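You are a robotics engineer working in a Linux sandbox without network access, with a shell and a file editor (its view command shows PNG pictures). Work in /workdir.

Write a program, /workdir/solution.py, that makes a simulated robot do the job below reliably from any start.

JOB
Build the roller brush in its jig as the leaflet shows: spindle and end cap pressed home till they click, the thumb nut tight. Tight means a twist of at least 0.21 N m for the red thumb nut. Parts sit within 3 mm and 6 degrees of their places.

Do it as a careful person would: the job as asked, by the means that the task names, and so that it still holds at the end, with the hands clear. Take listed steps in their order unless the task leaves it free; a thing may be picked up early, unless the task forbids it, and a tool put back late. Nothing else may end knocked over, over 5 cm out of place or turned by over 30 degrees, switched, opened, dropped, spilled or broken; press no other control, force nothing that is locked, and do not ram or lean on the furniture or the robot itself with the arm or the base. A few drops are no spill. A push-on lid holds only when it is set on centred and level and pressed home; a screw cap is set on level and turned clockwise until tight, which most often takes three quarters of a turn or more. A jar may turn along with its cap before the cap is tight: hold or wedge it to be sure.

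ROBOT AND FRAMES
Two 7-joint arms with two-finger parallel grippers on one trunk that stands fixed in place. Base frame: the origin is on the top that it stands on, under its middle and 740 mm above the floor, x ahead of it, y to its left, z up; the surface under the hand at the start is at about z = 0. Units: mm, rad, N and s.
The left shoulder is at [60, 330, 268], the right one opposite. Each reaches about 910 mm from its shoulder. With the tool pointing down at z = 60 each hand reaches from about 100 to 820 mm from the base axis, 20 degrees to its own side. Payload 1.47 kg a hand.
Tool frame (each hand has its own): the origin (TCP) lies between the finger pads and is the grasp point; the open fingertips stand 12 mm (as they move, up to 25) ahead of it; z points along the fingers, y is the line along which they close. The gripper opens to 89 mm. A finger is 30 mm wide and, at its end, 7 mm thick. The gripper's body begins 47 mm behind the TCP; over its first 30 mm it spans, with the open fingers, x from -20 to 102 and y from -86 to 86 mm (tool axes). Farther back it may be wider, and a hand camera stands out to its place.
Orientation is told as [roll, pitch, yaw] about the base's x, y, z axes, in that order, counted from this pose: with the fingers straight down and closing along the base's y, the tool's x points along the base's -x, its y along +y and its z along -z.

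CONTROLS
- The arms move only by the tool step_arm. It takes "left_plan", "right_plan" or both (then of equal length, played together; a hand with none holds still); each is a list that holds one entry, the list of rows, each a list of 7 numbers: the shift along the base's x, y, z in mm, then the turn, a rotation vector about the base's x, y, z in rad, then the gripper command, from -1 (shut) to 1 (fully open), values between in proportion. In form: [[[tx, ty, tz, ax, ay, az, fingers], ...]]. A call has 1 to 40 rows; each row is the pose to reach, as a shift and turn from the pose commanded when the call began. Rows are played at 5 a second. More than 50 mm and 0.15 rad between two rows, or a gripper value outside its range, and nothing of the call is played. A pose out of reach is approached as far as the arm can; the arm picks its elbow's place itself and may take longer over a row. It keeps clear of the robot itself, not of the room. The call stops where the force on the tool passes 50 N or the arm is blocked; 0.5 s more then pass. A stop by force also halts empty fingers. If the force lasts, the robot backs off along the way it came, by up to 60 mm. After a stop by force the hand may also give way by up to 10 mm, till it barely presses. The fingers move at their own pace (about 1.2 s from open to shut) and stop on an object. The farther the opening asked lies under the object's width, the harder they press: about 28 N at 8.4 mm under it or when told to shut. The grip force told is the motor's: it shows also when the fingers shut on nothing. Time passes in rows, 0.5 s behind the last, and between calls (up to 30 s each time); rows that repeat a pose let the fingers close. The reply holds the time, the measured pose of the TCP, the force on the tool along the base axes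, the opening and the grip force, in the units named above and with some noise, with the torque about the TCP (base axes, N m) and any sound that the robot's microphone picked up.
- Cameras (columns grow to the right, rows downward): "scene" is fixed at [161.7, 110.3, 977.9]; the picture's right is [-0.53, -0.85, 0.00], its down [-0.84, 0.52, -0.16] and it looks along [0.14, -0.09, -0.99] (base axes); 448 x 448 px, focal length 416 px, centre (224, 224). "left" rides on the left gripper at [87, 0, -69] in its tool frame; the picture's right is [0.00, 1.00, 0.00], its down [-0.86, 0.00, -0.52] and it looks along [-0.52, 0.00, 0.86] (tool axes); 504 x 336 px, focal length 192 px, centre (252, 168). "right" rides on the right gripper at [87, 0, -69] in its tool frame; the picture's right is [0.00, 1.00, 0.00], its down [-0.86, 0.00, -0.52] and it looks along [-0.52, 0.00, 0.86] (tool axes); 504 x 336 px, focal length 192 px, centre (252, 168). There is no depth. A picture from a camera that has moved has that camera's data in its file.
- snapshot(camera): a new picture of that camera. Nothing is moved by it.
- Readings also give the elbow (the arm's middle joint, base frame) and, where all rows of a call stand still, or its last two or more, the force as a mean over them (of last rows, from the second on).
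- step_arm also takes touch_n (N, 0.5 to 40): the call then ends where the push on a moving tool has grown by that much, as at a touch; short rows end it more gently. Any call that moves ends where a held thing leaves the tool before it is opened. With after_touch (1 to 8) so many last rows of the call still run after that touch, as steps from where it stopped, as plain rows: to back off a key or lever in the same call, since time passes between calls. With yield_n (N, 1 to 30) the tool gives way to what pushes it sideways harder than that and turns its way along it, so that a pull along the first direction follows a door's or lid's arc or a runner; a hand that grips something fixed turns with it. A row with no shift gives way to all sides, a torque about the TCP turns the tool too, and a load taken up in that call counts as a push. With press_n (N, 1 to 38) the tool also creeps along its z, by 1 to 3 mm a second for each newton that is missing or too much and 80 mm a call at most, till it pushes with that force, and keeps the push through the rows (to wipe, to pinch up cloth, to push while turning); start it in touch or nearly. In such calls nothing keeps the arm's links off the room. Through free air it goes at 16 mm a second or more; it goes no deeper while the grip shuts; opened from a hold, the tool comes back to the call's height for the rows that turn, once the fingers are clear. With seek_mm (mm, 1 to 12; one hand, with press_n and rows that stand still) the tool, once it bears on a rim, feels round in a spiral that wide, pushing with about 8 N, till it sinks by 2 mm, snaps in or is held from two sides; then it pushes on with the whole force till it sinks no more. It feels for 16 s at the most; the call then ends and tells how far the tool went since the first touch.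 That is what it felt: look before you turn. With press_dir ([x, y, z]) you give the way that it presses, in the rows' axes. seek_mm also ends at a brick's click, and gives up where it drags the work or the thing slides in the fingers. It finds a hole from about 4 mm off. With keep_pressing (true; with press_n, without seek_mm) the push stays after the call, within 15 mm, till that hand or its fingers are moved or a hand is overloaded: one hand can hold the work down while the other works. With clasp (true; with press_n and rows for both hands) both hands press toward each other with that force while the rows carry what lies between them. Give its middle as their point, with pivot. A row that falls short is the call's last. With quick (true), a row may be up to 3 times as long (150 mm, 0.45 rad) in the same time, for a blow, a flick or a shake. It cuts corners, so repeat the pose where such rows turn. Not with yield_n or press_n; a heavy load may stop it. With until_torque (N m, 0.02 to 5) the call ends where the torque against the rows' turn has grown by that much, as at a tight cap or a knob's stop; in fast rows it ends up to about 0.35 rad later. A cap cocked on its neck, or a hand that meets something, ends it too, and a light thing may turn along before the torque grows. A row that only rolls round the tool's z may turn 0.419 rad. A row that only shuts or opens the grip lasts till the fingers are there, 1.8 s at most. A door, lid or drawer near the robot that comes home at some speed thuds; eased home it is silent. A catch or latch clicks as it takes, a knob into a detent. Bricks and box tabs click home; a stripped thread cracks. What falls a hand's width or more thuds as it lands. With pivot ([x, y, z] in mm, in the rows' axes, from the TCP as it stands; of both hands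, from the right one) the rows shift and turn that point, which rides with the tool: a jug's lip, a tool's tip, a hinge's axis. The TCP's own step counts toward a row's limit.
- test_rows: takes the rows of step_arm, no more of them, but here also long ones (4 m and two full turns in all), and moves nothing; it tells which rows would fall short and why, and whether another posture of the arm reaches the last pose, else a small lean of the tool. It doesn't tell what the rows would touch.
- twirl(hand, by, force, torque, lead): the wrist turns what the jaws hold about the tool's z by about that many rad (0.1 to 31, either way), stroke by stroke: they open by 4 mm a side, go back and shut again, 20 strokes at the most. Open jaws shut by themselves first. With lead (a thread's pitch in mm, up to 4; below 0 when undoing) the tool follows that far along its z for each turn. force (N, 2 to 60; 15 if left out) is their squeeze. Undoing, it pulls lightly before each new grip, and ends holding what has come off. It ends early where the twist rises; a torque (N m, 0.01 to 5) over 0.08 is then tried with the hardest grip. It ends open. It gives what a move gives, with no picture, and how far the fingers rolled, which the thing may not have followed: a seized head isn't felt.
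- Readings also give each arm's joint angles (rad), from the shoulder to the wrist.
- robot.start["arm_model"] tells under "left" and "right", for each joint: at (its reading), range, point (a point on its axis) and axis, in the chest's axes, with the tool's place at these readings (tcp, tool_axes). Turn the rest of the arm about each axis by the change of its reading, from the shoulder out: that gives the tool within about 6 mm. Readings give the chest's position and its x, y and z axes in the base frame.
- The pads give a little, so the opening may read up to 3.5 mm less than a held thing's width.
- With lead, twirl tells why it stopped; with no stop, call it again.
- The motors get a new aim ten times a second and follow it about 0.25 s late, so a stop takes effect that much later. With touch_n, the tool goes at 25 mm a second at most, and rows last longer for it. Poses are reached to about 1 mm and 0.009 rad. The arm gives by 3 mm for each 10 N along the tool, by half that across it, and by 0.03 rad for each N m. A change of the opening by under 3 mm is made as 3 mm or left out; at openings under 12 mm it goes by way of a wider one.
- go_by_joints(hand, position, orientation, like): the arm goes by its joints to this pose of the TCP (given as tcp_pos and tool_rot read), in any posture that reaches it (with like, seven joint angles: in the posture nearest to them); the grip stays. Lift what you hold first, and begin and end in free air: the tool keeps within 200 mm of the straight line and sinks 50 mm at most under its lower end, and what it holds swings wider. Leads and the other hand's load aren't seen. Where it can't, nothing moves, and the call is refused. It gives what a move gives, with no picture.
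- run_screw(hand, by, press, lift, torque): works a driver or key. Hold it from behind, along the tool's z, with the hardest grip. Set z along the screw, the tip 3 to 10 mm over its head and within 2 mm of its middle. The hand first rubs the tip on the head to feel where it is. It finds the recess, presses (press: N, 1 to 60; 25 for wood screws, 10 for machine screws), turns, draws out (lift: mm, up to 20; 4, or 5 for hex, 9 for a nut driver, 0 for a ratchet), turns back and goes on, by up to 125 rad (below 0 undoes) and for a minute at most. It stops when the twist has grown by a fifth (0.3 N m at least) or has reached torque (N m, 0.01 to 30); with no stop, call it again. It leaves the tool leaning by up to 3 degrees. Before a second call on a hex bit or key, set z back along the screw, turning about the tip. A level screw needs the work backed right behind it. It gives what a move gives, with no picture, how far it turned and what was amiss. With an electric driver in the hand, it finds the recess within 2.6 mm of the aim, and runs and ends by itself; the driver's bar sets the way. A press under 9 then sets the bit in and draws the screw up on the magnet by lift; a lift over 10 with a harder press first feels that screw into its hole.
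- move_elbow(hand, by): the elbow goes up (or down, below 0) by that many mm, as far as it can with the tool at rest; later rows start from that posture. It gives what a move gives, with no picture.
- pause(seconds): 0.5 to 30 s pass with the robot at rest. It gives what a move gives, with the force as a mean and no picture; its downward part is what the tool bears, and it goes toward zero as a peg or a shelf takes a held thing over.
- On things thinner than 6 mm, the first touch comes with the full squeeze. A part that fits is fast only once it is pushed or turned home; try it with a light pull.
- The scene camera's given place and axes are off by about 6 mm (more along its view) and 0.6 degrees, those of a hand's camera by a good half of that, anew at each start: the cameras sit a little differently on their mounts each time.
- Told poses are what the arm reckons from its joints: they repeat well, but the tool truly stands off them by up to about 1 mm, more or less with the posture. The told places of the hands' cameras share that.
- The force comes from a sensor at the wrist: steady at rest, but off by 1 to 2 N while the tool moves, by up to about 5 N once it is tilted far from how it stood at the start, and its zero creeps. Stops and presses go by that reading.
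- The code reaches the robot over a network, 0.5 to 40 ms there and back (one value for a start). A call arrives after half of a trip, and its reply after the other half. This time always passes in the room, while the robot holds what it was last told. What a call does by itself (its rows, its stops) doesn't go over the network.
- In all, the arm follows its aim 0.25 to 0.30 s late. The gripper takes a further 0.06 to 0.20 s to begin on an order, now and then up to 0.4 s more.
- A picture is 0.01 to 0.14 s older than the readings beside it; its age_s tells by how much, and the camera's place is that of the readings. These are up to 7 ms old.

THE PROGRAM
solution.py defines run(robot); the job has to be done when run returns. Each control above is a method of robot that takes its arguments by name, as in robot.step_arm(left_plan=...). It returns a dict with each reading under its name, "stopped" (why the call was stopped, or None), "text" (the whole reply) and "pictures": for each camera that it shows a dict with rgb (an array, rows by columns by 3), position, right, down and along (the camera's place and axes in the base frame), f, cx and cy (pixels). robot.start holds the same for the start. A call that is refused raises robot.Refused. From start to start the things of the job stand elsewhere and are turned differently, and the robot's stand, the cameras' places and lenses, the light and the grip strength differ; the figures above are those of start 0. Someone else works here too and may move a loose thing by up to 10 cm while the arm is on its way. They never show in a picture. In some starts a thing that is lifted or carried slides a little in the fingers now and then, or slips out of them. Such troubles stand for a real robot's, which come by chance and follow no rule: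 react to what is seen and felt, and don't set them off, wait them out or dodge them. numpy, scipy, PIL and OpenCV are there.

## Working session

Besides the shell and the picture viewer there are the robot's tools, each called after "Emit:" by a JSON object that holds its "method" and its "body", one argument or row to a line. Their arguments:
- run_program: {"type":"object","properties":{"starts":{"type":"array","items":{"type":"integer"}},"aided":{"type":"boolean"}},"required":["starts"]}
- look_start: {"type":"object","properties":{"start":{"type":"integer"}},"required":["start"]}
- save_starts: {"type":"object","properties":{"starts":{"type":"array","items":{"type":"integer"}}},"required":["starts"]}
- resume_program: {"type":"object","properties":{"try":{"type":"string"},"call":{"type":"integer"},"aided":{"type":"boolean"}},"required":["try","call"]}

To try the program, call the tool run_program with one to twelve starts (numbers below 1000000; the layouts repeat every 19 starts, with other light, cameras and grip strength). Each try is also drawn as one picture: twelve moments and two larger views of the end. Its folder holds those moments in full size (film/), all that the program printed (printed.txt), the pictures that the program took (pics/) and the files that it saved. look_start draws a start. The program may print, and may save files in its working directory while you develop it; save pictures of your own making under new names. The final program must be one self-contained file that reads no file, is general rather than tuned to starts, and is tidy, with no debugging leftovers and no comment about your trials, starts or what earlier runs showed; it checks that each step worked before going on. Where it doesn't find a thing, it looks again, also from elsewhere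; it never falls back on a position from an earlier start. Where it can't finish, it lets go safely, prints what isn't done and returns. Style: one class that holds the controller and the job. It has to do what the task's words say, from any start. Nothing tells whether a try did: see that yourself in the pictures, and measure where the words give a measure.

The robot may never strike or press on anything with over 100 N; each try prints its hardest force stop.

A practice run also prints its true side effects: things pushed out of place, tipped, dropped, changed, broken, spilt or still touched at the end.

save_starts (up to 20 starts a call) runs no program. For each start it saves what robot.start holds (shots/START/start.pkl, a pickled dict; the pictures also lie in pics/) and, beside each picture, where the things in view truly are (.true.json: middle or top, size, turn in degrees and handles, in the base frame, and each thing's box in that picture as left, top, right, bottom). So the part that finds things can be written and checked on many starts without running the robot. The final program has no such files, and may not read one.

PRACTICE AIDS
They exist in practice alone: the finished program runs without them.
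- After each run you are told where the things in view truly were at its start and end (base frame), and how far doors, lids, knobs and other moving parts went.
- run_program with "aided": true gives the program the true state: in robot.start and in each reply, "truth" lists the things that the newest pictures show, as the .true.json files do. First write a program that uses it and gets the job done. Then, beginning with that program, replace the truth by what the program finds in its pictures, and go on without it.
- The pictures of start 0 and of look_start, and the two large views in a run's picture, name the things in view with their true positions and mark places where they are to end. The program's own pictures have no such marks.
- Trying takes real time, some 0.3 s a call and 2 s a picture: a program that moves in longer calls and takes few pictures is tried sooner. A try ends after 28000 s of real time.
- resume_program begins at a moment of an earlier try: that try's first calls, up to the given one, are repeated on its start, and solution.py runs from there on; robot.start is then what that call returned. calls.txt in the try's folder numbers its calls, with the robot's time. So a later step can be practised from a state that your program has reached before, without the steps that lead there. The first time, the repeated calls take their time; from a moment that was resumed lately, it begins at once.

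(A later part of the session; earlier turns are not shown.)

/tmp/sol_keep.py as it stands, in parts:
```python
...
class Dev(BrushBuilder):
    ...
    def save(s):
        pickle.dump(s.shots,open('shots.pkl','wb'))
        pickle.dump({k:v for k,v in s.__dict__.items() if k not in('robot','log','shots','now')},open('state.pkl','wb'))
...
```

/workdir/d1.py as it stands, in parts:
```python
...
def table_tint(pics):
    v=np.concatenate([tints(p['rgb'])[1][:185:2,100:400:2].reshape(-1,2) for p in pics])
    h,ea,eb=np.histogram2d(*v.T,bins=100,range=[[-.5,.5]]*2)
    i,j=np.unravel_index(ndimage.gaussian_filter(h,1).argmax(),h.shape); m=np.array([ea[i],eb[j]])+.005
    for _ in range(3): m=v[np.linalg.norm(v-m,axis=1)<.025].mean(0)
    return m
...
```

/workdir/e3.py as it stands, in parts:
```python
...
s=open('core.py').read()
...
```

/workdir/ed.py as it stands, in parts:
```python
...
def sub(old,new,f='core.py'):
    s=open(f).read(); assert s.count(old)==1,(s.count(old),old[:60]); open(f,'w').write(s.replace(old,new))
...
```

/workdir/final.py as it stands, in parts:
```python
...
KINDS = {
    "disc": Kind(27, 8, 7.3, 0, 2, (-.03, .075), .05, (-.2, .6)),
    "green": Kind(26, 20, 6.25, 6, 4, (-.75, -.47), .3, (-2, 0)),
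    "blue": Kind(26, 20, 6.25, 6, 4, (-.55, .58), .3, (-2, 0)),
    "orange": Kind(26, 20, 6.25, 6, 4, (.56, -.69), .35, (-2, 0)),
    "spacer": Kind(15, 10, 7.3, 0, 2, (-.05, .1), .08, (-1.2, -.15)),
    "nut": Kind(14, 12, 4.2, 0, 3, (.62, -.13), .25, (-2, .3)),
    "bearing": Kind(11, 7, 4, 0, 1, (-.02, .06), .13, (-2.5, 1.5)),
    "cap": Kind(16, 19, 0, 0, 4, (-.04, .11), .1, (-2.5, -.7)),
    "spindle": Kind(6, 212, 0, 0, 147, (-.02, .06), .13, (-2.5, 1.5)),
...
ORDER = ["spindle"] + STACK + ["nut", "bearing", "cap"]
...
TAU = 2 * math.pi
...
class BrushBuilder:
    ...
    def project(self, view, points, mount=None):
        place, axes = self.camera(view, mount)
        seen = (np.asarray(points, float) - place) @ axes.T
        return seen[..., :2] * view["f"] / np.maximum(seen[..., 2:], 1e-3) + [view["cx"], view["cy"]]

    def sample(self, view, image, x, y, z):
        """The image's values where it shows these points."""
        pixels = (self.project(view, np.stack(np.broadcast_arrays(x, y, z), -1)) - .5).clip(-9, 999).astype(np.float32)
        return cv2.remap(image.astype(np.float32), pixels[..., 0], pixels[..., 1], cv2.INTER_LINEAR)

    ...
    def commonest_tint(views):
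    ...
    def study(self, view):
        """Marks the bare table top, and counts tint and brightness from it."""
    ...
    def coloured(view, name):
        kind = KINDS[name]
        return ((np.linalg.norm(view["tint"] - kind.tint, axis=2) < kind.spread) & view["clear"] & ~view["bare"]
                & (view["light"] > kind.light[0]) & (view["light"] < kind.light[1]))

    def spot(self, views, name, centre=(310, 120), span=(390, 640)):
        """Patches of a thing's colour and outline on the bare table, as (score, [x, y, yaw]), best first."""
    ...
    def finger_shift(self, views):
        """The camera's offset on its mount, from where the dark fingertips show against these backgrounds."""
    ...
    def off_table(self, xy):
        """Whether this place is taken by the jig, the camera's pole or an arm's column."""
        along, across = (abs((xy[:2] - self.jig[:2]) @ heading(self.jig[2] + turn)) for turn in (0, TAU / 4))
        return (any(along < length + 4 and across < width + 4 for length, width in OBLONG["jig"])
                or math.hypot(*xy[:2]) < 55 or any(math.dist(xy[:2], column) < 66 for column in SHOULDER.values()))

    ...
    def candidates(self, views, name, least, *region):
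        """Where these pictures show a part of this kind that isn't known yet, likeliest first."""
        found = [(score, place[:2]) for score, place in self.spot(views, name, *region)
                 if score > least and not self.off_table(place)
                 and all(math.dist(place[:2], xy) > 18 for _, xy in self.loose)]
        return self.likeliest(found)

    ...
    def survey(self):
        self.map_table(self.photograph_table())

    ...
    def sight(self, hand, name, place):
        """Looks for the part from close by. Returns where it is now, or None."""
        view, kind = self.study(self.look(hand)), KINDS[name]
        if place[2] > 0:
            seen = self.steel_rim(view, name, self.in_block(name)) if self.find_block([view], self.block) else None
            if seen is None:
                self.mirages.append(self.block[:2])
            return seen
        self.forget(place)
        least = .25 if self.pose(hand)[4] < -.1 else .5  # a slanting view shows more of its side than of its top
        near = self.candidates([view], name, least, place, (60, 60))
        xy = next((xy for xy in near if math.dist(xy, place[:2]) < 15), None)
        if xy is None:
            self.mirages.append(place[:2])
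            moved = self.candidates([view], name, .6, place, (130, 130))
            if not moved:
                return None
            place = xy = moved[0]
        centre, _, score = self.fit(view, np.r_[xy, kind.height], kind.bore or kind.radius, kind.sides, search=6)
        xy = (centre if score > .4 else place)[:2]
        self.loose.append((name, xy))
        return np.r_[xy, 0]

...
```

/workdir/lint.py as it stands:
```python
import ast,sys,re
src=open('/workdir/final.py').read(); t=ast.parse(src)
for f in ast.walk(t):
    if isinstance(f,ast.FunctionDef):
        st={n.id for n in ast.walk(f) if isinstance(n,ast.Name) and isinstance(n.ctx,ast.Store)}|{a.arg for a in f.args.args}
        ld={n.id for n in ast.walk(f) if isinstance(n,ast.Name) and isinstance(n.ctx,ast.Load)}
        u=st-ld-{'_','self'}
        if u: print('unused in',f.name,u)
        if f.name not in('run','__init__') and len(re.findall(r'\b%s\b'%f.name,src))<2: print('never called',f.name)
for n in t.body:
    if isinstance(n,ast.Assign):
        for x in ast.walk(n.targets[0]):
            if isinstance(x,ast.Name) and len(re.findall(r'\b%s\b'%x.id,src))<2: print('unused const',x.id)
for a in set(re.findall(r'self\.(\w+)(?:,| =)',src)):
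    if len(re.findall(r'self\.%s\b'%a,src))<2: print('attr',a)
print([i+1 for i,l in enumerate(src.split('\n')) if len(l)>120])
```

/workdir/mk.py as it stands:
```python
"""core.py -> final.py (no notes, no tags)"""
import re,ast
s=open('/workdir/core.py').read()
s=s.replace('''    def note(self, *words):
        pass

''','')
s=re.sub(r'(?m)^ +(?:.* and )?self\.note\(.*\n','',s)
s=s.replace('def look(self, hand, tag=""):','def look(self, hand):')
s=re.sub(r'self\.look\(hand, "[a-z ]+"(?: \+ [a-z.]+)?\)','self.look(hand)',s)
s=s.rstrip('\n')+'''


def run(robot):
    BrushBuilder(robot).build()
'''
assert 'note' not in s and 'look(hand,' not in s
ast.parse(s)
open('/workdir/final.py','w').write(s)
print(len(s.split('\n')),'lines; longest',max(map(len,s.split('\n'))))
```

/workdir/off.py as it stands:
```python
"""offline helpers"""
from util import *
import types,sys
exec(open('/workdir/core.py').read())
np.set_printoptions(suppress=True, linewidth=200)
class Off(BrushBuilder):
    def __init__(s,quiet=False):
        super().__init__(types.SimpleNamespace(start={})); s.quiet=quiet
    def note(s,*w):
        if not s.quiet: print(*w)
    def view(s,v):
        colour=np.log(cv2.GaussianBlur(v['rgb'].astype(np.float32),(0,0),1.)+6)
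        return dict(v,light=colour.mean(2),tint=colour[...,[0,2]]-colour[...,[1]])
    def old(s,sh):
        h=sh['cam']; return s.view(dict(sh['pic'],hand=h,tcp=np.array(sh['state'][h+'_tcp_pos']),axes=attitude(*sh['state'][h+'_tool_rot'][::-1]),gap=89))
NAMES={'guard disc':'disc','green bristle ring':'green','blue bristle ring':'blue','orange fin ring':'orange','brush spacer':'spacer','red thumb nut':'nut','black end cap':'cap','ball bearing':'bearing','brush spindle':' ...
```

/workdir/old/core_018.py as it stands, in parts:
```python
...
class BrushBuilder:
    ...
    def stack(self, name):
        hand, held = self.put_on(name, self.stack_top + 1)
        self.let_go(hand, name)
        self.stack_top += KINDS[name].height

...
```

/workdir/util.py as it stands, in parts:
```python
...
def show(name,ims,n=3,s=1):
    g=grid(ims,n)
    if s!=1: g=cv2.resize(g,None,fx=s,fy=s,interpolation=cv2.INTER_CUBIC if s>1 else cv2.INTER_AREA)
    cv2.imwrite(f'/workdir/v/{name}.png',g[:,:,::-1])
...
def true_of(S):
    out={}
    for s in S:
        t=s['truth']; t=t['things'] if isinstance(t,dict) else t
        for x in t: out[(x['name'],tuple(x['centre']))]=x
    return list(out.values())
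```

View /workdir/v/c182.png

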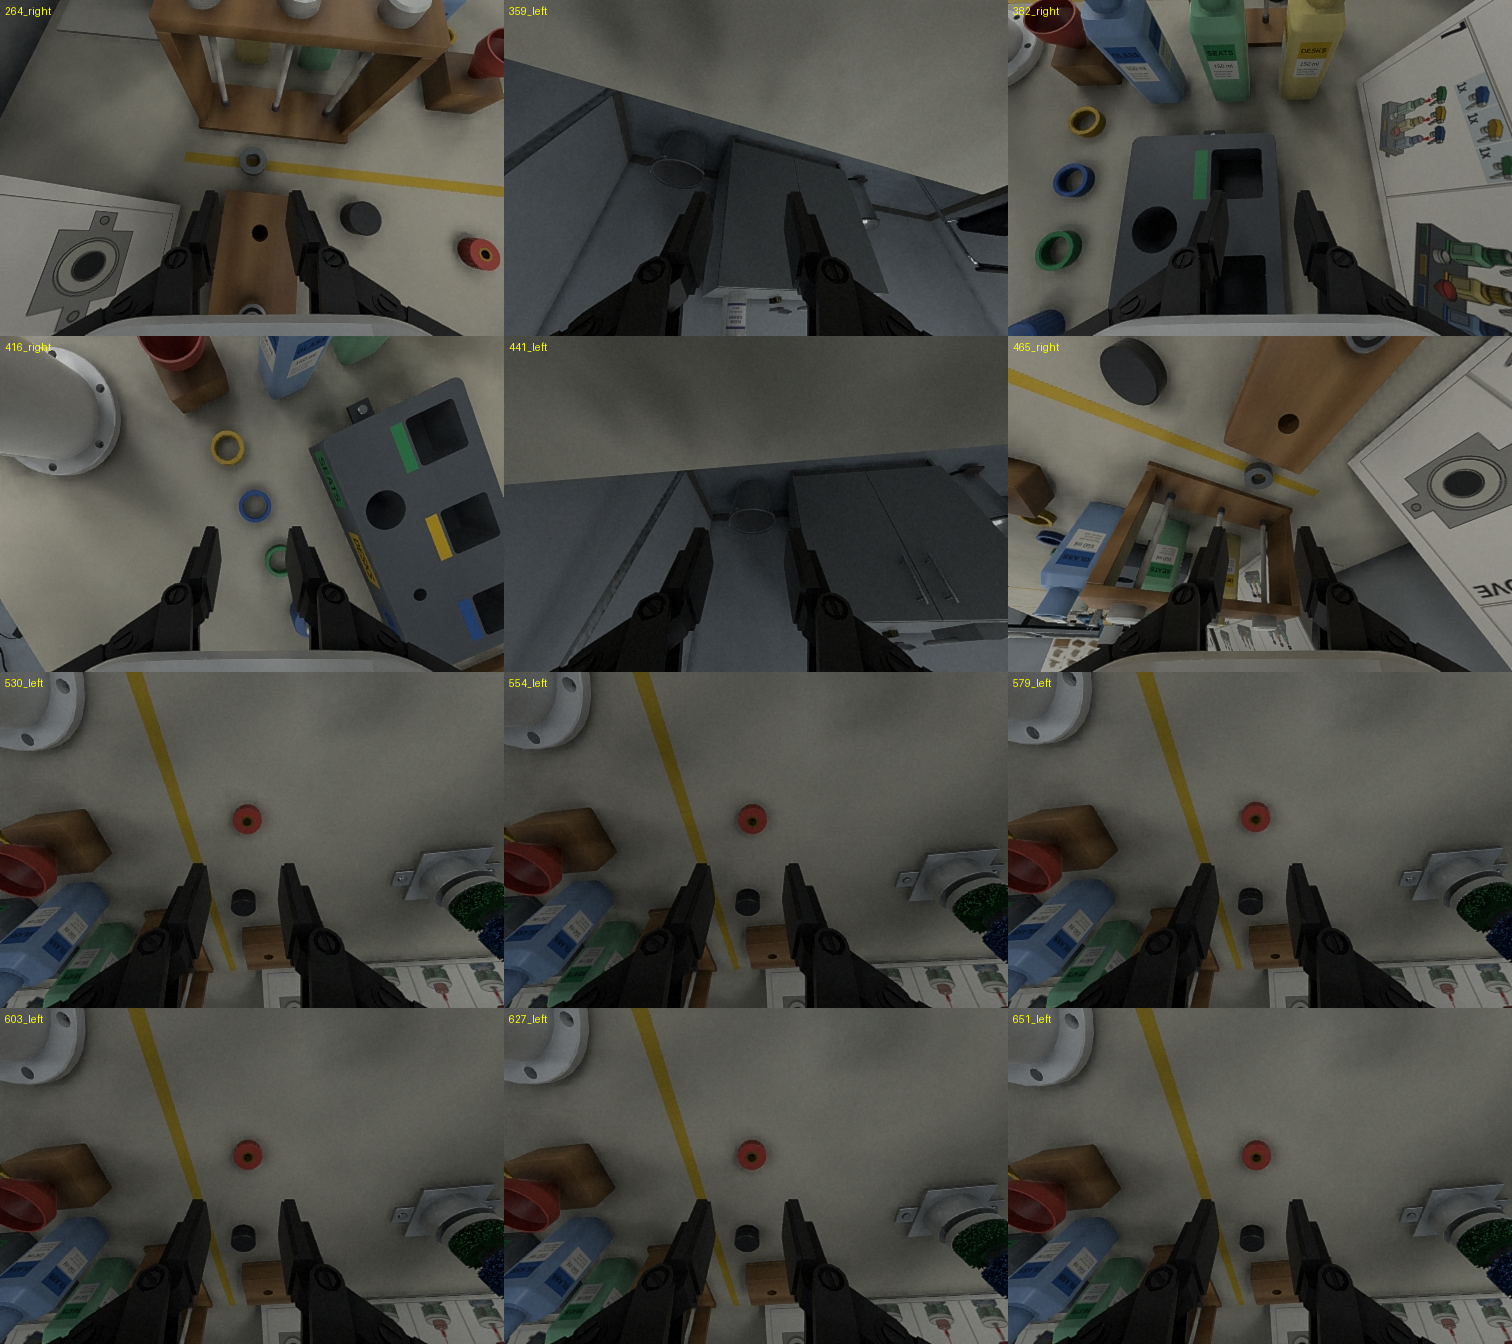

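```bash
cd /workdir && cat util.py | head -60; cat ed.py; cat > k1.py <<'E'
from off import *
import json,glob
from PIL import Image
def load(o,run,n,gap=89):
    j=json.load(open(f'{run}/pics/{n}.json')); rgb=np.array(Image.open(f'{run}/pics/{n}.png').convert('RGB'))
    C=np.array([j['right'],j['down'],j['along']]).T
    T=np.array([[0,1,0],[-.857,0,-.515],[-.515,0,.857]]).T
    A=C@T.T
    v=dict({k:np.array(x) if isinstance(x,list) else x for k,x in j.items()},rgb=rgb,hand=n.split('_')[1],axes=A,tcp=np.array(j['position'])-A@[87,0,-69],gap=gap)
    return o.view(v)
def setup(run):
    o=Off(True)
    names=sorted(x.split('/')[-1][:-4] for x in glob.glob(run+'/pics/*.png') if '000_' not in x)
    for h,ns in (('left',names[:4]),('right',names[4:8])):
        vs=[load(o,run,n) for n in ns]
        o.table_tint[h]=o.commonest_tint(vs); o.mount[h][:3]=o.finger_shift(vs)
    return o,names
if __name__=='__main__':
    run='runs/044_start182'; o,names=setup(run); print(o.table_tint,o.mount)
    ims=[]
    for n,name,xy,gap in [('530_left','nut',(206,-169),42),('651_left','nut',(206,-169),42),('264_right','spacer',(434,-236),44),('465_right','spacer',(434,-236),44)]:
        v=o.study(load(o,run,n,gap))
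        print(n,[(round(s,2),p.round()) for s,p in o.spot([v],name,xy,(60,60))])
        px=o.project(v,[xy[0]+9,xy[1],KINDS[name].height]).round().astype(int)
        print(' tint',v['tint'][px[1],px[0]],v['light'][px[1],px[0]],v['rgb'][px[1],px[0]])
        m=np.stack([o.coloured(v,name),v['bare'],v['clear']*.3],-1)*255
        ims.append(np.hstack([v['rgb'],m.astype(np.uint8)]))
    Image.fromarray(np.vstack(ims)).save('v/k1.png')
E
python3 k1.py
```

```text
import pickle, cv2, numpy as np, json, glob
def L(s): return pickle.load(open(f'/workdir/shots/{s}/start.pkl','rb'))
def truth(s):
    out={}
    for c in ('scene','left','right'):
        for t in json.load(open(f'/workdir/shots/{s}/pics/000_{c}.true.json'))['things']:
            out[(t['name'],tuple(t['centre']))]=t
    return list(out.values())
def ray(p,u,v):
    d=p['along']+p['right']*(u-p['cx'])/p['f']+p['down']*(v-p['cy'])/p['f']
    return p['position'],d/np.linalg.norm(d)
def tri(rs):
    A=np.zeros((3,3));b=np.zeros(3)
    for o,d in rs:
        M=np.eye(3)-np.outer(d,d);A+=M;b+=M@o
    return np.linalg.solve(A,b)
def proj(p,X):
    d=np.asarray(X,float)-p['position']; z=d@p['along']
    return np.stack([p['cx']+p['f']*(d@p['right'])/z,p['cy']+p['f']*(d@p['down'])/z],-1)
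def load(r): return pickle.load(open(glob.glob(f'/workdir/runs/{r:03d}_*/shots.pkl')[0],'rb'))
def grid(ims,n):
    h=max(i.shape[0] for i in ims);w=max(i.shape[1] for i in ims)
    out=np.zeros((h*((len(ims)+n-1)//n),w*min(n,len(ims)),3),np.uint8)
    for k,i in enumerate(ims):
        if i.ndim==2: i=np.dstack([i]*3)
        out[k//n*h:k//n*h+i.shape[0],k%n*w:k%n*w+i.shape[1]]=i
    return out
def show(name,ims,n=3,s=1):
    g=grid(ims,n)
    if s!=1: g=cv2.resize(g,None,fx=s,fy=s,interpolation=cv2.INTER_CUBIC if s>1 else cv2.INTER_AREA)
    cv2.imwrite(f'/workdir/v/{name}.png',g[:,:,::-1])
def ortho(p,c,a,b,wa,wb,res=0.25):
    """resample picture on the plane through c spanned by a (right), b (down)"""
    u,v=np.meshgrid(np.arange(-wa,wa,res),np.arange(-wb,wb,res))
    X=np.asarray(c,float)+u[...,None]*np.asarray(a,float)+v[...,None]*np.asarray(b,float)
    q=proj(p,X).astype(np.float32)
    return cv2.remap(p['rgb'],q[...,0]-0.5,q[...,1]-0.5,cv2.INTER_CUBIC)
def loads(r,s): return pickle.load(open(f'/workdir/runs/{r:03d}_start{s}/shots.pkl','rb'))
def survey(s): return loads(15 if s<9 else 16,s)
def true_of(S):
    out={}
    for s in S:
        t=s['truth']; t=t['things'] if isinstance(t,dict) else t
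        for x in t: out[(x['name'],tuple(x['centre']))]=x
    return list(out.values())
import re
def sub(old,new,f='core.py'):
    s=open(f).read(); assert s.count(old)==1,(s.count(old),old[:60]); open(f,'w').write(s.replace(old,new))
def method(name,new,f='core.py'):
    """replace a whole method (with its decorator)"""
    s=open(f).read()
    m=re.search(r'(    @staticmethod\n)?    def %s\(.*?(?=\n    (?:def |@|# -----)|\n\n\S|\Z)'%name,s,re.S); assert m,name
    open(f,'w').write(s[:m.start()]+new.strip('\n')+'\n'+s[m.end():])
{'left': array([-0.00641401, -0.08327226], dtype=float32), 'right': array([ 0.0114979 , -0.09412725], dtype=float32)} {'left': array([-5.8,  4.6,  6.6,  0. ,  0. ,  0. ]), 'right': array([ 0.4, -1. , -2.4,  0. ,  0. ,  0. ])}
530_left [(0.47, array([ 208., -169.,    0.]))]
 tint [ 0.8781348  -0.06014629] -0.64104104 [88 32 27]
651_left [(0.51, array([ 208., -169.,    0.]))]
 tint [ 0.8663271  -0.04404493] -0.6222956 [91 36 31]
264_right [(0.45, array([ 434., -234.,    0.]))]
 tint [-0.04981177  0.08927353] -0.2606926 [54 57 58]
465_right [(0.68, array([ 434., -238.,    0.]))]
 tint [-0.065051    0.10238989] -0.2256751 [61 65 65]
```

View /workdir/v/k1.png

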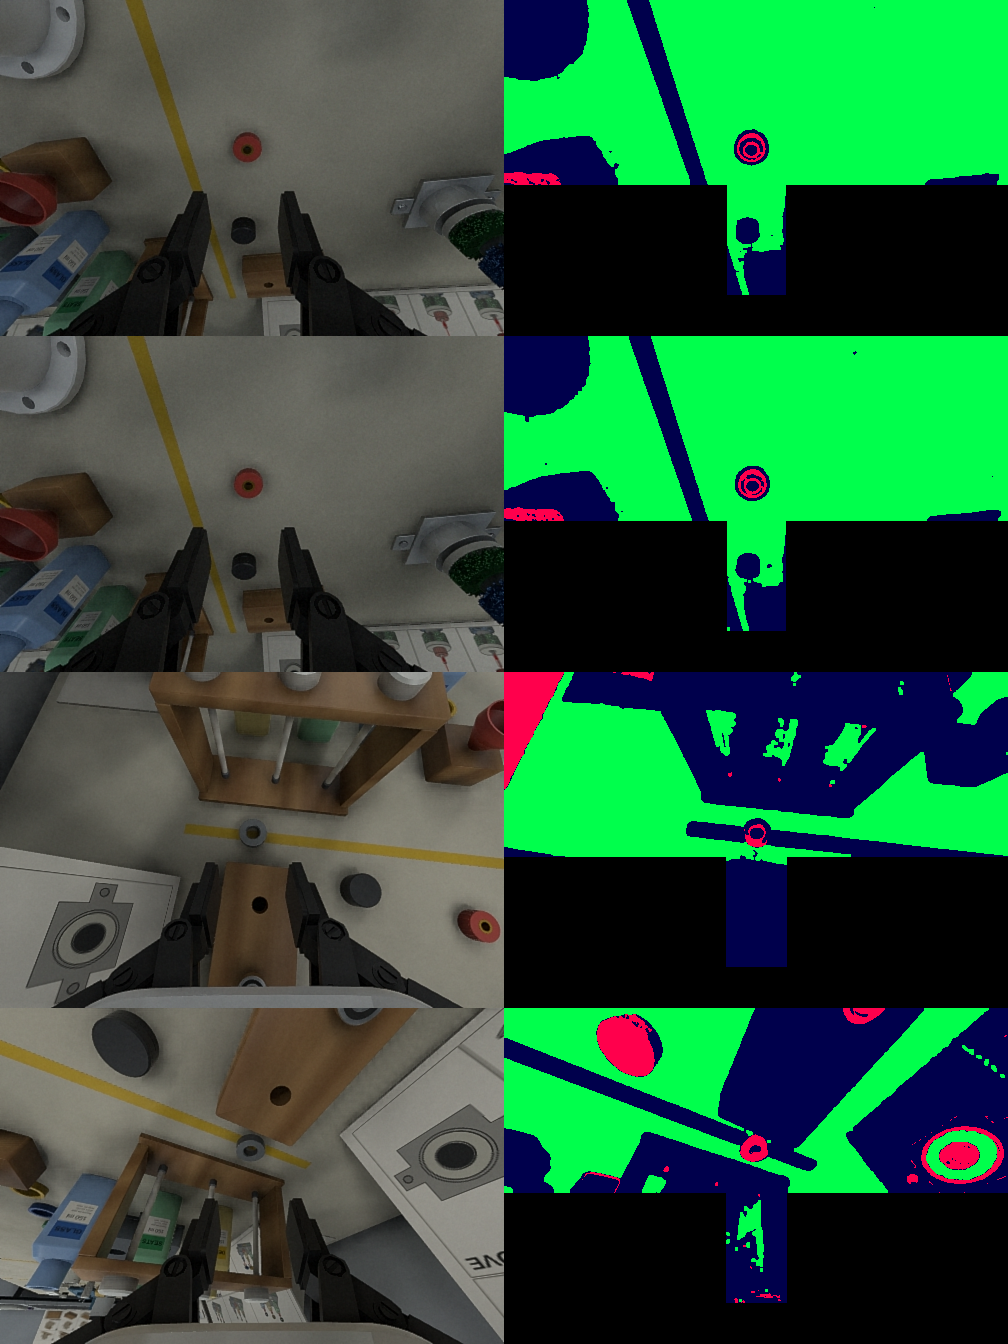

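```bash
cd /workdir && ls runs | cut -c1-3 | uniq -c | tr '\n' ';'; echo; ls runs/*/shots.pkl | cut -c6-8 | uniq -c | tr '\n' ';'; echo; nproc; grep -n "self.look(" core.py; python3 - <<'E'
import pickle
S=pickle.load(open('/workdir/runs/036_start'+__import__('glob').glob('/workdir/runs/036_*')[0].split('start')[1]+'/shots.pkl','rb'))
print([s['tag'] for s in S])
E
```

```text
      1 002;      1 003;      1 004;      1 005;      1 006;      1 007;      1 008;      1 009;      1 010;      1 011;      1 012;      3 013;      1 014;      9 015;     10 016;      2 017;      3 018;      1 019;      1 020;     12 021;     12 022;      6 023;     12 024;      1 025;      3 026;      1 027;      1 028;      1 029;      1 030;      1 031;      1 032;     10 033;      1 034;     11 035;     12 036;      1 037;      8 038;     10 039;      1 040;      1 041;      1 042;     10 043;     10 044;
      1 002;      1 003;      1 004;      1 005;      1 006;      1 007;      1 011;      1 012;      1 014;      9 015;     10 016;      2 017;      3 018;      1 019;      1 020;     12 021;     12 022;      6 023;     12 024;      1 025;      3 026;     10 033;     11 035;      1 037;      8 038;      1 040;      1 041;      1 042;
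2
435:                taken.append(self.look(hand, "survey"))
534:                view = self.look(hand, "socket")
698:        view, kind = self.study(self.look(hand, "sight " + name)), KINDS[name]
742:            closer = self.steel_rim(self.study(self.look(hand, "collar")), name, seen)
849:        name, kind, view = self.holding, KINDS[self.holding], self.look(hand, "held " + self.holding)
903:        view = self.study(self.look(hand, "after " + name))Traceback (most recent call last):
  File "<stdin>", line 2, in <module>
FileNotFoundError: [Errno 2] No such file or directory: '/workdir/runs/036_start78/shots.pkl'
```

```bash
cd /workdir && cat > k2.py <<'E'
from k1 import *
import os,sys
out=[]
def crop(o,v,p,name,src):
    u,w=o.project(v,p).round().astype(int)
    u0,w0=max(u-75,0),max(w-75,0)
    c={k:(x[w0:w+75,u0:u+75].copy() if isinstance(x,np.ndarray) and x.ndim>=2 and x.shape[0]==336 else x) for k,x in v.items() if k not in('truth',)}
    c['cx']=v['cx']-u0; c['cy']=v['cy']-w0
    out.append(dict(view=c,p=p,name=name,src=src,mount=o.mount[v['hand']].copy()))
def target(v,name=None):
    z=v['axes'][:,2]; lean=math.acos(-z[2])
    p=v['tcp']+(90+24)*z
    if lean>.1:
        x=v['axes'][:,0]; p=p+15*min(lean/.52,1)*x*(-np.sign(x[2]))
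    return p
runs=sorted(glob.glob('runs/0[234]*_start*'))
for run in runs[int(sys.argv[1])::2]:
    r=int(run[5:8])
    if r in (21,22,23,24,33,35,38):
        o=Off(True)
        for k,s in enumerate(pickle.load(open(run+'/shots.pkl','rb'))):
            if s['tag'].startswith('sight ') and s['tag'][6:] not in('spindle','bearing'):
                o.table_tint[s['hand']]=s['table']; o.mount[s['hand']]=s['mount']
                v=o.study(o.view(s)); crop(o,v,target(v),s['tag'][6:],f'{run}#{k}')
    elif r in (36,39,43,44):
        o,names=setup(run)
        for n in names[8:]:
            j=json.load(open(f'{run}/pics/{n}.json'))
            if j['position'][2]>260: continue
            v=load(o,run,n,50); p=target(v)
            if -3<p[2]<16:
                v=o.study(v); crop(o,v,p,None,f'{run}/{n}')
pickle.dump(out,open(f'sights{sys.argv[1]}.pkl','wb')); print(len(out))
E
(python3 k2.py 0 & python3 k2.py 1; wait) 2>&1 | tail; ls -la sights*
```

```text
                           ~~~~~~~~~^^^^^^^
ValueError: math domain error
Traceback (most recent call last):
  File "/workdir/k2.py", line 24, in <module>
    v=o.study(o.view(s)); crop(o,v,target(v),s['tag'][6:],f'{run}#{k}')
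                                   ~~~~~~^^^
  File "/workdir/k2.py", line 11, in target
    z=v['axes'][:,2]; lean=math.acos(-z[2])
                           ~~~~~~~~~^^^^^^^
ValueError: math domain errorls: cannot access 'sights*': No such file or directory
```

```bash
cd /workdir && sed -i 's/math.acos(-z\[2\])/math.acos(min(1,-z[2]))/' k2.py && (python3 k2.py 0 & python3 k2.py 1; wait) 2>&1 | tail; ls -la sights*
cat > k3.py <<'E'
from off import *
D=pickle.load(open('sights0.pkl','rb'))+pickle.load(open('sights1.pkl','rb'))
o=Off(True)
NS=['disc','green','blue','orange','spacer','nut','cap']
def score(d,name):
    o.mount[d['view']['hand']]=d['mount']
    f=[(s,p) for s,p in o.spot([d['view']],name,d['p'],(60,60)) if math.dist(p[:2],d['p'][:2])<15]
    return f[0] if f else (0,None)
if __name__=='__main__':
    for d in D:
        if d['name'] is None:
            sc={n:score(d,n)[0] for n in NS}; d['name']=max(sc,key=sc.get) if max(sc.values())>0 else 'none'
        d['score'],d['at']=score(d,d['name']) if d['name']!='none' else (0,None)
        if d['at'] is not None:
            k=KINDS[d['name']]; v=d['view']; a=np.linspace(0,TAU,24)[:,None]; r=np.linspace(k.bore+2.5,k.radius-3,4)
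            x,y=d['at'][0]+r*np.cos(a),d['at'][1]+r*np.sin(a)
            d['tint']=np.median(o.sample(v,v['tint'],x,y,k.height).reshape(-1,2),0); d['light']=np.median(o.sample(v,v['light'],x,y,k.height))
    pickle.dump(D,open('sights.pkl','wb'))
    for n in NS+['none']:
        E=[d for d in D if d['name']==n]; G=[d for d in E if d['at'] is not None]
        print(n,len(E),'unseen',len(E)-len(G))
        if G:
            q=[0,2,10,50,90,98,100]
            print('  score',np.percentile([d['score'] for d in G],q).round(2))
            print('  red  ',np.percentile([d['tint'][0] for d in G],q).round(2),KINDS[n].tint[0],KINDS[n].spread)
            print('  blue ',np.percentile([d['tint'][1] for d in G],q).round(2),KINDS[n].tint[1])
            print('  light',np.percentile([d['light'] for d in G],q).round(2),KINDS[n].light)
E
python3 k3.py
```

```text
942
958
-rw-r--r-- 1 agent agent 361271133 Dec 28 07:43 sights0.pkl
-rw-r--r-- 1 agent agent 367408336 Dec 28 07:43 sights1.pkl
disc 242 unseen 0
  score [0.89 0.89 0.94 0.95 0.96 0.96 0.96]
  red   [-0.05 -0.04 -0.04 -0.03 -0.03 -0.03 -0.02] -0.03 0.05
  blue  [0.06 0.06 0.06 0.07 0.07 0.07 0.08] 0.075
  light [0.17 0.19 0.21 0.26 0.32 0.35 0.36] (-0.2, 0.6)
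green 284 unseen 1
  score [0.81 0.9  0.95 0.97 0.98 0.98 0.98]
  red   [-0.78 -0.77 -0.75 -0.74 -0.68 -0.64 -0.64] -0.75 0.3
  blue  [-0.47 -0.46 -0.45 -0.44 -0.41 -0.39 -0.38] -0.47
  light [-0.71 -0.66 -0.62 -0.54 -0.44 -0.4  -0.3 ] (-2, 0)
blue 293 unseen 1
  score [0.86 0.93 0.96 0.98 0.98 0.98 0.98]
  red   [-0.59 -0.57 -0.56 -0.55 -0.49 -0.41 -0.37] -0.55 0.3
  blue  [0.46 0.47 0.53 0.56 0.57 0.58 0.59] 0.58
  light [-0.64 -0.59 -0.53 -0.44 -0.34 -0.29 -0.23] (-2, 0)
orange 131 unseen 0
  score [0.78 0.81 0.86 0.91 0.93 0.94 0.95]
  red   [0.48 0.5  0.52 0.54 0.55 0.56 0.56] 0.56 0.35
  blue  [-0.75 -0.74 -0.72 -0.66 -0.56 -0.51 -0.47] -0.69
  light [-0.6  -0.59 -0.56 -0.47 -0.42 -0.38 -0.34] (-2, 0)
spacer 647 unseen 1
  score [0.44 0.67 0.86 0.92 0.94 0.95 0.96]
  red   [-0.13 -0.07 -0.07 -0.06 -0.05 -0.04 -0.03] -0.05 0.08
  blue  [0.06 0.09 0.1  0.11 0.12 0.12 0.25] 0.1
  light [-1.09 -0.78 -0.33 -0.27 -0.21 -0.18 -0.14] (-1.2, -0.15)
nut 146 unseen 1
  score [0.32 0.33 0.59 0.73 0.76 0.78 0.8 ]
  red   [0.11 0.17 0.66 0.74 0.79 0.81 0.85] 0.62 0.25
  blue  [-0.1  -0.07 -0.07 -0.05 -0.02  0.01  0.02] -0.13
  light [-0.86 -0.79 -0.63 -0.57 -0.49 -0.37 -0.28] (-2, 0.3)
cap 135 unseen 2
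  score [0.4  0.51 0.9  0.96 0.96 0.97 0.97]
  red   [-0.07 -0.07 -0.06 -0.05 -0.04 -0.02 -0.01] -0.04 0.1
  blue  [0.08 0.09 0.1  0.12 0.13 0.13 0.14] 0.11
  light [-1.16 -1.15 -1.1  -1.01 -0.82 -0.57 -0.39] (-2.5, -0.7)
none 22 unseen 22
```

```bash
cd /workdir && cat > k4.py <<'E'
from off import *
D=pickle.load(open('sights.pkl','rb'))
L=[d for d in D if d['score']<.62]
ims=[]
for i,d in enumerate(L):
    im=np.zeros((150,150,3),np.uint8); r=d['view']['rgb']; im[:r.shape[0],:r.shape[1]]=np.clip(r*1.4,0,255)
    cv2.putText(im,f"{i} {d['name']} {d['score']:.2f}",(2,12),0,.42,(255,255,0)); cv2.putText(im,d['src'][5:].replace('start','')[:18],(2,146),0,.38,(255,255,0)); ims.append(im)
    if d['at'] is not None: print(i,d['name'],round(d['score'],2),d['tint'].round(2),round(float(d['light']),2),d['src'])
show('k4',ims,11)
E
python3 k4.py
```

```text
0 cap 0.56 [-0.02  0.1 ] -0.81 runs/022_start24#70
1 cap 0.49 [-0.02  0.08] -0.77 runs/022_start24#81
2 cap 0.4 [-0.01  0.08] -0.78 runs/022_start24#102
3 spacer 0.6 [-0.05  0.09] -0.26 runs/022_start30#57
5 cap 0.41 [-0.03  0.09] -0.39 runs/024_start45#69
6 cap 0.53 [-0.04  0.09] -0.45 runs/024_start45#70
9 nut 0.32 [0.11 0.01] -0.55 runs/033_start61#106
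10 nut 0.33 [0.13 0.02] -0.56 runs/033_start61#115
11 nut 0.32 [0.14 0.01] -0.56 runs/033_start61#124
12 nut 0.61 [ 0.71 -0.01] -0.82 runs/033_start61#133
13 nut 0.32 [0.17 0.02] -0.58 runs/033_start61#153
14 nut 0.61 [ 0.68 -0.01] -0.78 runs/033_start61#162
15 nut 0.58 [ 0.79 -0.04] -0.6 runs/035_start57#65
19 spacer 0.55 [-0.06  0.1 ] -0.18 runs/038_start106#45
20 nut 0.6 [ 0.53 -0.04] -0.28 runs/038_start106#102
24 cap 0.61 [-0.04  0.1 ] -0.64 runs/043_start178/440_right
25 spacer 0.44 [-0.05  0.1 ] -0.14 runs/044_start182/264_right
28 spacer 0.44 [-0.13  0.25] -0.53 runs/044_start182/416_right
30 nut 0.47 [ 0.67 -0.04] -0.61 runs/044_start182/530_left
31 nut 0.43 [ 0.67 -0.04] -0.63 runs/044_start182/554_left
32 nut 0.46 [ 0.85 -0.06] -0.62 runs/044_start182/579_left
33 nut 0.43 [ 0.81 -0.05] -0.63 runs/044_start182/603_left
34 nut 0.46 [ 0.81 -0.06] -0.62 runs/044_start182/627_left
35 nut 0.54 [ 0.82 -0.05] -0.62 runs/044_start182/651_left
36 nut 0.6 [ 0.75 -0.05] -0.57 runs/021_start10#72
37 spacer 0.62 [-0.06  0.1 ] -0.19 runs/022_start20#53
41 spacer 0.61 [-0.05  0.09] -0.25 runs/023_start30#45
42 nut 0.51 [ 0.81 -0.05] -0.6 runs/024_start38#65
43 nut 0.61 [ 0.79 -0.05] -0.61 runs/033_start62#63
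44 spacer 0.6 [-0.05  0.1 ] -0.17 runs/033_start68#46
45 cap 0.52 [-0.03  0.1 ] -0.39 runs/035_start64#69
48 spacer 0.57 [-0.04  0.06] -0.33 runs/036_start87/228_right
49 nut 0.61 [ 0.78 -0.07] -0.6 runs/036_start87/377_left
50 nut 0.6 [ 0.81 -0.05] -0.61 runs/036_start92/336_left
51 nut 0.55 [ 0.78 -0.04] -0.61 runs/038_start95#65
53 nut 0.6 [ 0.79 -0.05] -0.57 runs/039_start155/444_right
55 nut 0.56 [ 0.83 -0.05] -0.58 runs/039_start162/399_left
63 nut 0.58 [ 0.68 -0.04] -0.61 runs/044_start183/372_left
```

View /workdir/v/k4.png

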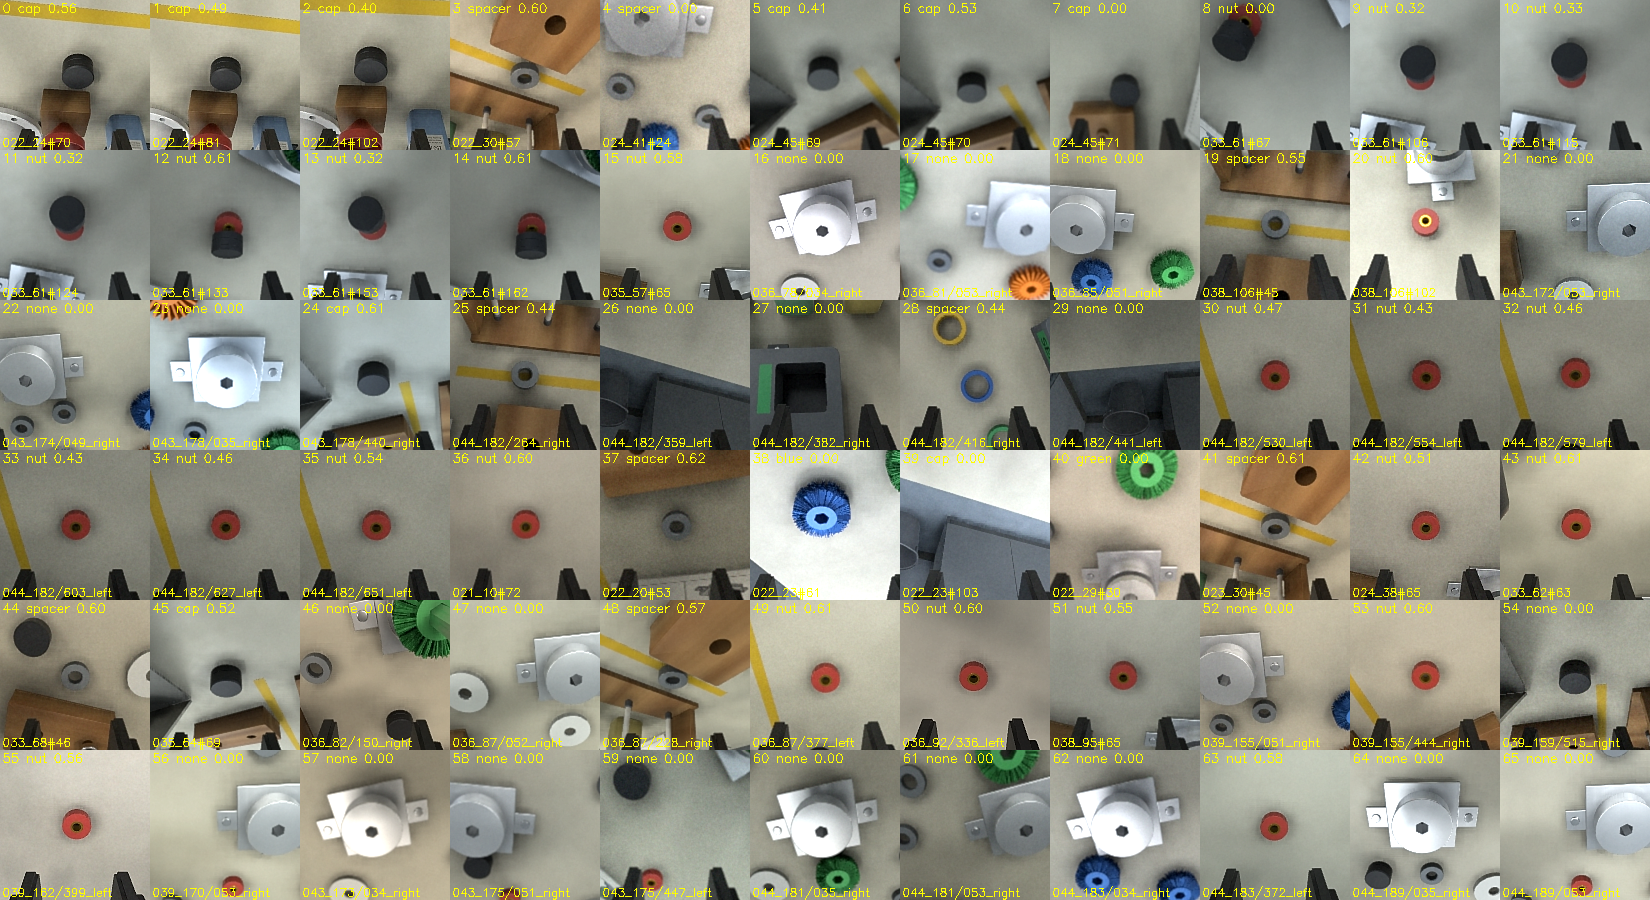

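```bash
cd /workdir && cat > k5.py <<'E'
from k1 import *
import sys
TR={}
for s in range(19):
    TR[s]=true_of(survey(s))
VAR={'nut':[KINDS['nut'],KINDS['nut']._replace(tint=(.68,-.09),spread=.3),KINDS['nut']._replace(tint=(.72,-.06),spread=.32)],
     'spacer':[KINDS['spacer'],KINDS['spacer']._replace(light=(-1.2,-.05)),KINDS['spacer']._replace(light=(-1.2,.05))],
     'cap':[KINDS['cap'],KINDS['cap']._replace(light=(-2.5,-.6)),KINDS['cap']._replace(light=(-2.5,-.5))]}
res=[]
runs=sorted(r for r in glob.glob('runs/0[34]*_start*') if int(r[5:8]) in (33,35,36,38,39,43,44))
for run in runs[int(sys.argv[1])::2]:
    o,names=setup(run); lay=int(run.split('start')[1])%19
    views=[o.study(load(o,run,n)) for n in names[:8]]
    o.jig=o.spot(views,'jig')[0][1]
    keep=dict(KINDS)
    for n in ('green','blue','orange','nut','disc','cap','spacer'):
        if n in VAR:
            tr=[t['centre'][:2] for t in TR[lay] if NAMES.get(t['name'])==n]
            for i,k in enumerate(VAR[n]):
                KINDS[n]=k
                f=[(s,p) for s,p in o.spot(views,n) if not o.off_table(p) and all(math.dist(p[:2],xy)>18 for _,xy in o.loose)]
                good=[max([s for s,p in f if math.dist(p[:2],t)<15],default=0) for t in tr]
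                bad=max([(s,tuple(p[:2])) for s,p in f if all(math.dist(p[:2],t)>=15 for t in tr)],default=(0,None))
                res.append((run,n,i,min(good),bad))
            KINDS[n]=keep[n]
        o.loose+=[(n,xy) for xy in o.candidates(views,n,.3)[:ORDER.count(n)]]
pickle.dump(res,open(f'k5_{sys.argv[1]}.pkl','wb'))
E
(python3 k5.py 0 & python3 k5.py 1; wait) 2>&1 | tail
cat > k6.py <<'E'
from k3 import *
res=pickle.load(open('k5_0.pkl','rb'))+pickle.load(open('k5_1.pkl','rb'))
D=pickle.load(open('sights.pkl','rb'))
VAR={'nut':[KINDS['nut'],KINDS['nut']._replace(tint=(.68,-.09),spread=.3),KINDS['nut']._replace(tint=(.72,-.06),spread=.32)],
     'spacer':[KINDS['spacer'],KINDS['spacer']._replace(light=(-1.2,-.05)),KINDS['spacer']._replace(light=(-1.2,.05))],
     'cap':[KINDS['cap'],KINDS['cap']._replace(light=(-2.5,-.6)),KINDS['cap']._replace(light=(-2.5,-.5))]}
for n in VAR:
    for i,k in enumerate(VAR[n]):
        R=[r for r in res if r[1]==n and r[2]==i]
        g=np.array([r[3] for r in R]); b=np.array([r[4][0] for r in R])
        KINDS[n]=k
        sc=np.sort([score(d,n)[0] for d in D if d['name']==n and d['score']>0 and '033_start61' not in d['src'] and '182/416' not in d['src']])
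        print(n,i,'survey true',np.sort(g)[:5].round(2),'false',np.sort(b)[-5:].round(2),'margin',np.sort(g-b)[:5].round(2),'| close',sc[:6].round(2))
E
python3 k6.py
```

```text
nut 0 survey true [0.64 0.68 0.7  0.71 0.72] false [0 0 0 0 0] margin [0.64 0.68 0.7  0.71 0.72] | close [0.43 0.43 0.46 0.46 0.47 0.51]
nut 1 survey true [0.62 0.65 0.68 0.69 0.7 ] false [0.35 0.37 0.37 0.38 0.39] margin [0.37 0.37 0.37 0.38 0.4 ] | close [0.6  0.68 0.69 0.69 0.69 0.7 ]
nut 2 survey true [0.6  0.62 0.65 0.65 0.67] false [0.38 0.38 0.38 0.38 0.4 ] margin [0.27 0.27 0.29 0.31 0.32] | close [0.59 0.67 0.67 0.68 0.68 0.69]
spacer 0 survey true [0.62 0.63 0.68 0.68 0.79] false [0.61 0.75 0.77 0.78 0.81] margin [0.08 0.13 0.14 0.17 0.21] | close [0.44 0.55 0.57 0.6  0.6  0.61]
spacer 1 survey true [0.64 0.68 0.69 0.69 0.8 ] false [0.57 0.74 0.76 0.78 0.81] margin [0.1  0.15 0.16 0.2  0.23] | close [0.57 0.6  0.61 0.64 0.66 0.68]
spacer 2 survey true [0.64 0.68 0.69 0.69 0.8 ] false [0.57 0.73 0.75 0.77 0.8 ] margin [0.12 0.16 0.17 0.18 0.19] | close [0.57 0.6  0.61 0.64 0.66 0.69]
cap 0 survey true [0.74 0.77 0.79 0.8  0.85] false [0.5  0.5  0.51 0.51 0.51] margin [0.34 0.36 0.37 0.38 0.38] | close [0.4  0.41 0.49 0.52 0.53 0.56]
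cap 1 survey true [0.74 0.77 0.8  0.8  0.89] false [0.59 0.6  0.61 0.61 0.62] margin [0.29 0.32 0.32 0.33 0.33] | close [0.44 0.53 0.57 0.76 0.83 0.86]
cap 2 survey true [0.74 0.77 0.8  0.8  0.9 ] false [0.68 0.68 0.7  0.71 0.74] margin [0.17 0.22 0.24 0.26 0.26] | close [0.47 0.57 0.6  0.91 0.92 0.92]
```

```bash
cd /workdir && cp core.py old/core_044.py && cp final.py old/final_044.py && python3 - <<'E'
from ed import *
sub('(-.05, .1), .08, (-1.2, -.15))','(-.05, .1), .08, (-1.2, -.05))')
sub('(.62, -.13), .25, (-2, .3))','(.68, -.09), .3, (-2, .3))')
sub('(-.04, .11), .1, (-2.5, -.7))','(-.04, .11), .1, (-2.5, -.6))')
sub('''            if seen is None:
                self.survey()
''','''            if seen is None:
                self.misses.append((hand, pose))
                self.survey()
''')
E
python3 mk.py && python3 lint.py && diff old/final_044.py final.py; cp final.py solution.py
cat > k7.py <<'E'
from k3 import *
D=pickle.load(open('sights.pkl','rb'))
# false acceptance: what the close look would score for a wrong kind
for n in ('spacer','nut','cap'):
    w={}
    for d in D:
        if d['name']!=n:
            s=score(d,n)[0]
            if s>.3: w.setdefault(d['name'],[]).append(round(s,2))
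    print(n,{k:(len(v),max(v)) for k,v in w.items()})
print([(d['src'],score(d,'spacer')[0]) for d in D if '182/416' in d['src'] or '182/264' in d['src']])
E
python3 k7.py
```

```text
1126 lines; longest 120
[]
24,25c24,25
<     "spacer": Kind(15, 10, 7.3, 0, 2, (-.05, .1), .08, (-1.2, -.15)),
<     "nut": Kind(14, 12, 4.2, 0, 3, (.62, -.13), .25, (-2, .3)),
---
>     "spacer": Kind(15, 10, 7.3, 0, 2, (-.05, .1), .08, (-1.2, -.05)),
>     "nut": Kind(14, 12, 4.2, 0, 3, (.68, -.09), .3, (-2, .3)),
27c27
<     "cap": Kind(16, 19, 0, 0, 4, (-.04, .11), .1, (-2.5, -.7)),
---
>     "cap": Kind(16, 19, 0, 0, 4, (-.04, .11), .1, (-2.5, -.6)),
713a714
>                 self.misses.append((hand, pose))
spacer {'cap': (129, 0.96), 'nut': (3, 0.96), 'none': (8, 0.64)}
nut {}
cap {'spacer': (83, 0.96), 'none': (1, 0.66)}
[('runs/044_start182/264_right', 0.7748145461082458), ('runs/044_start182/416_right', 0.40982785820961)]
```

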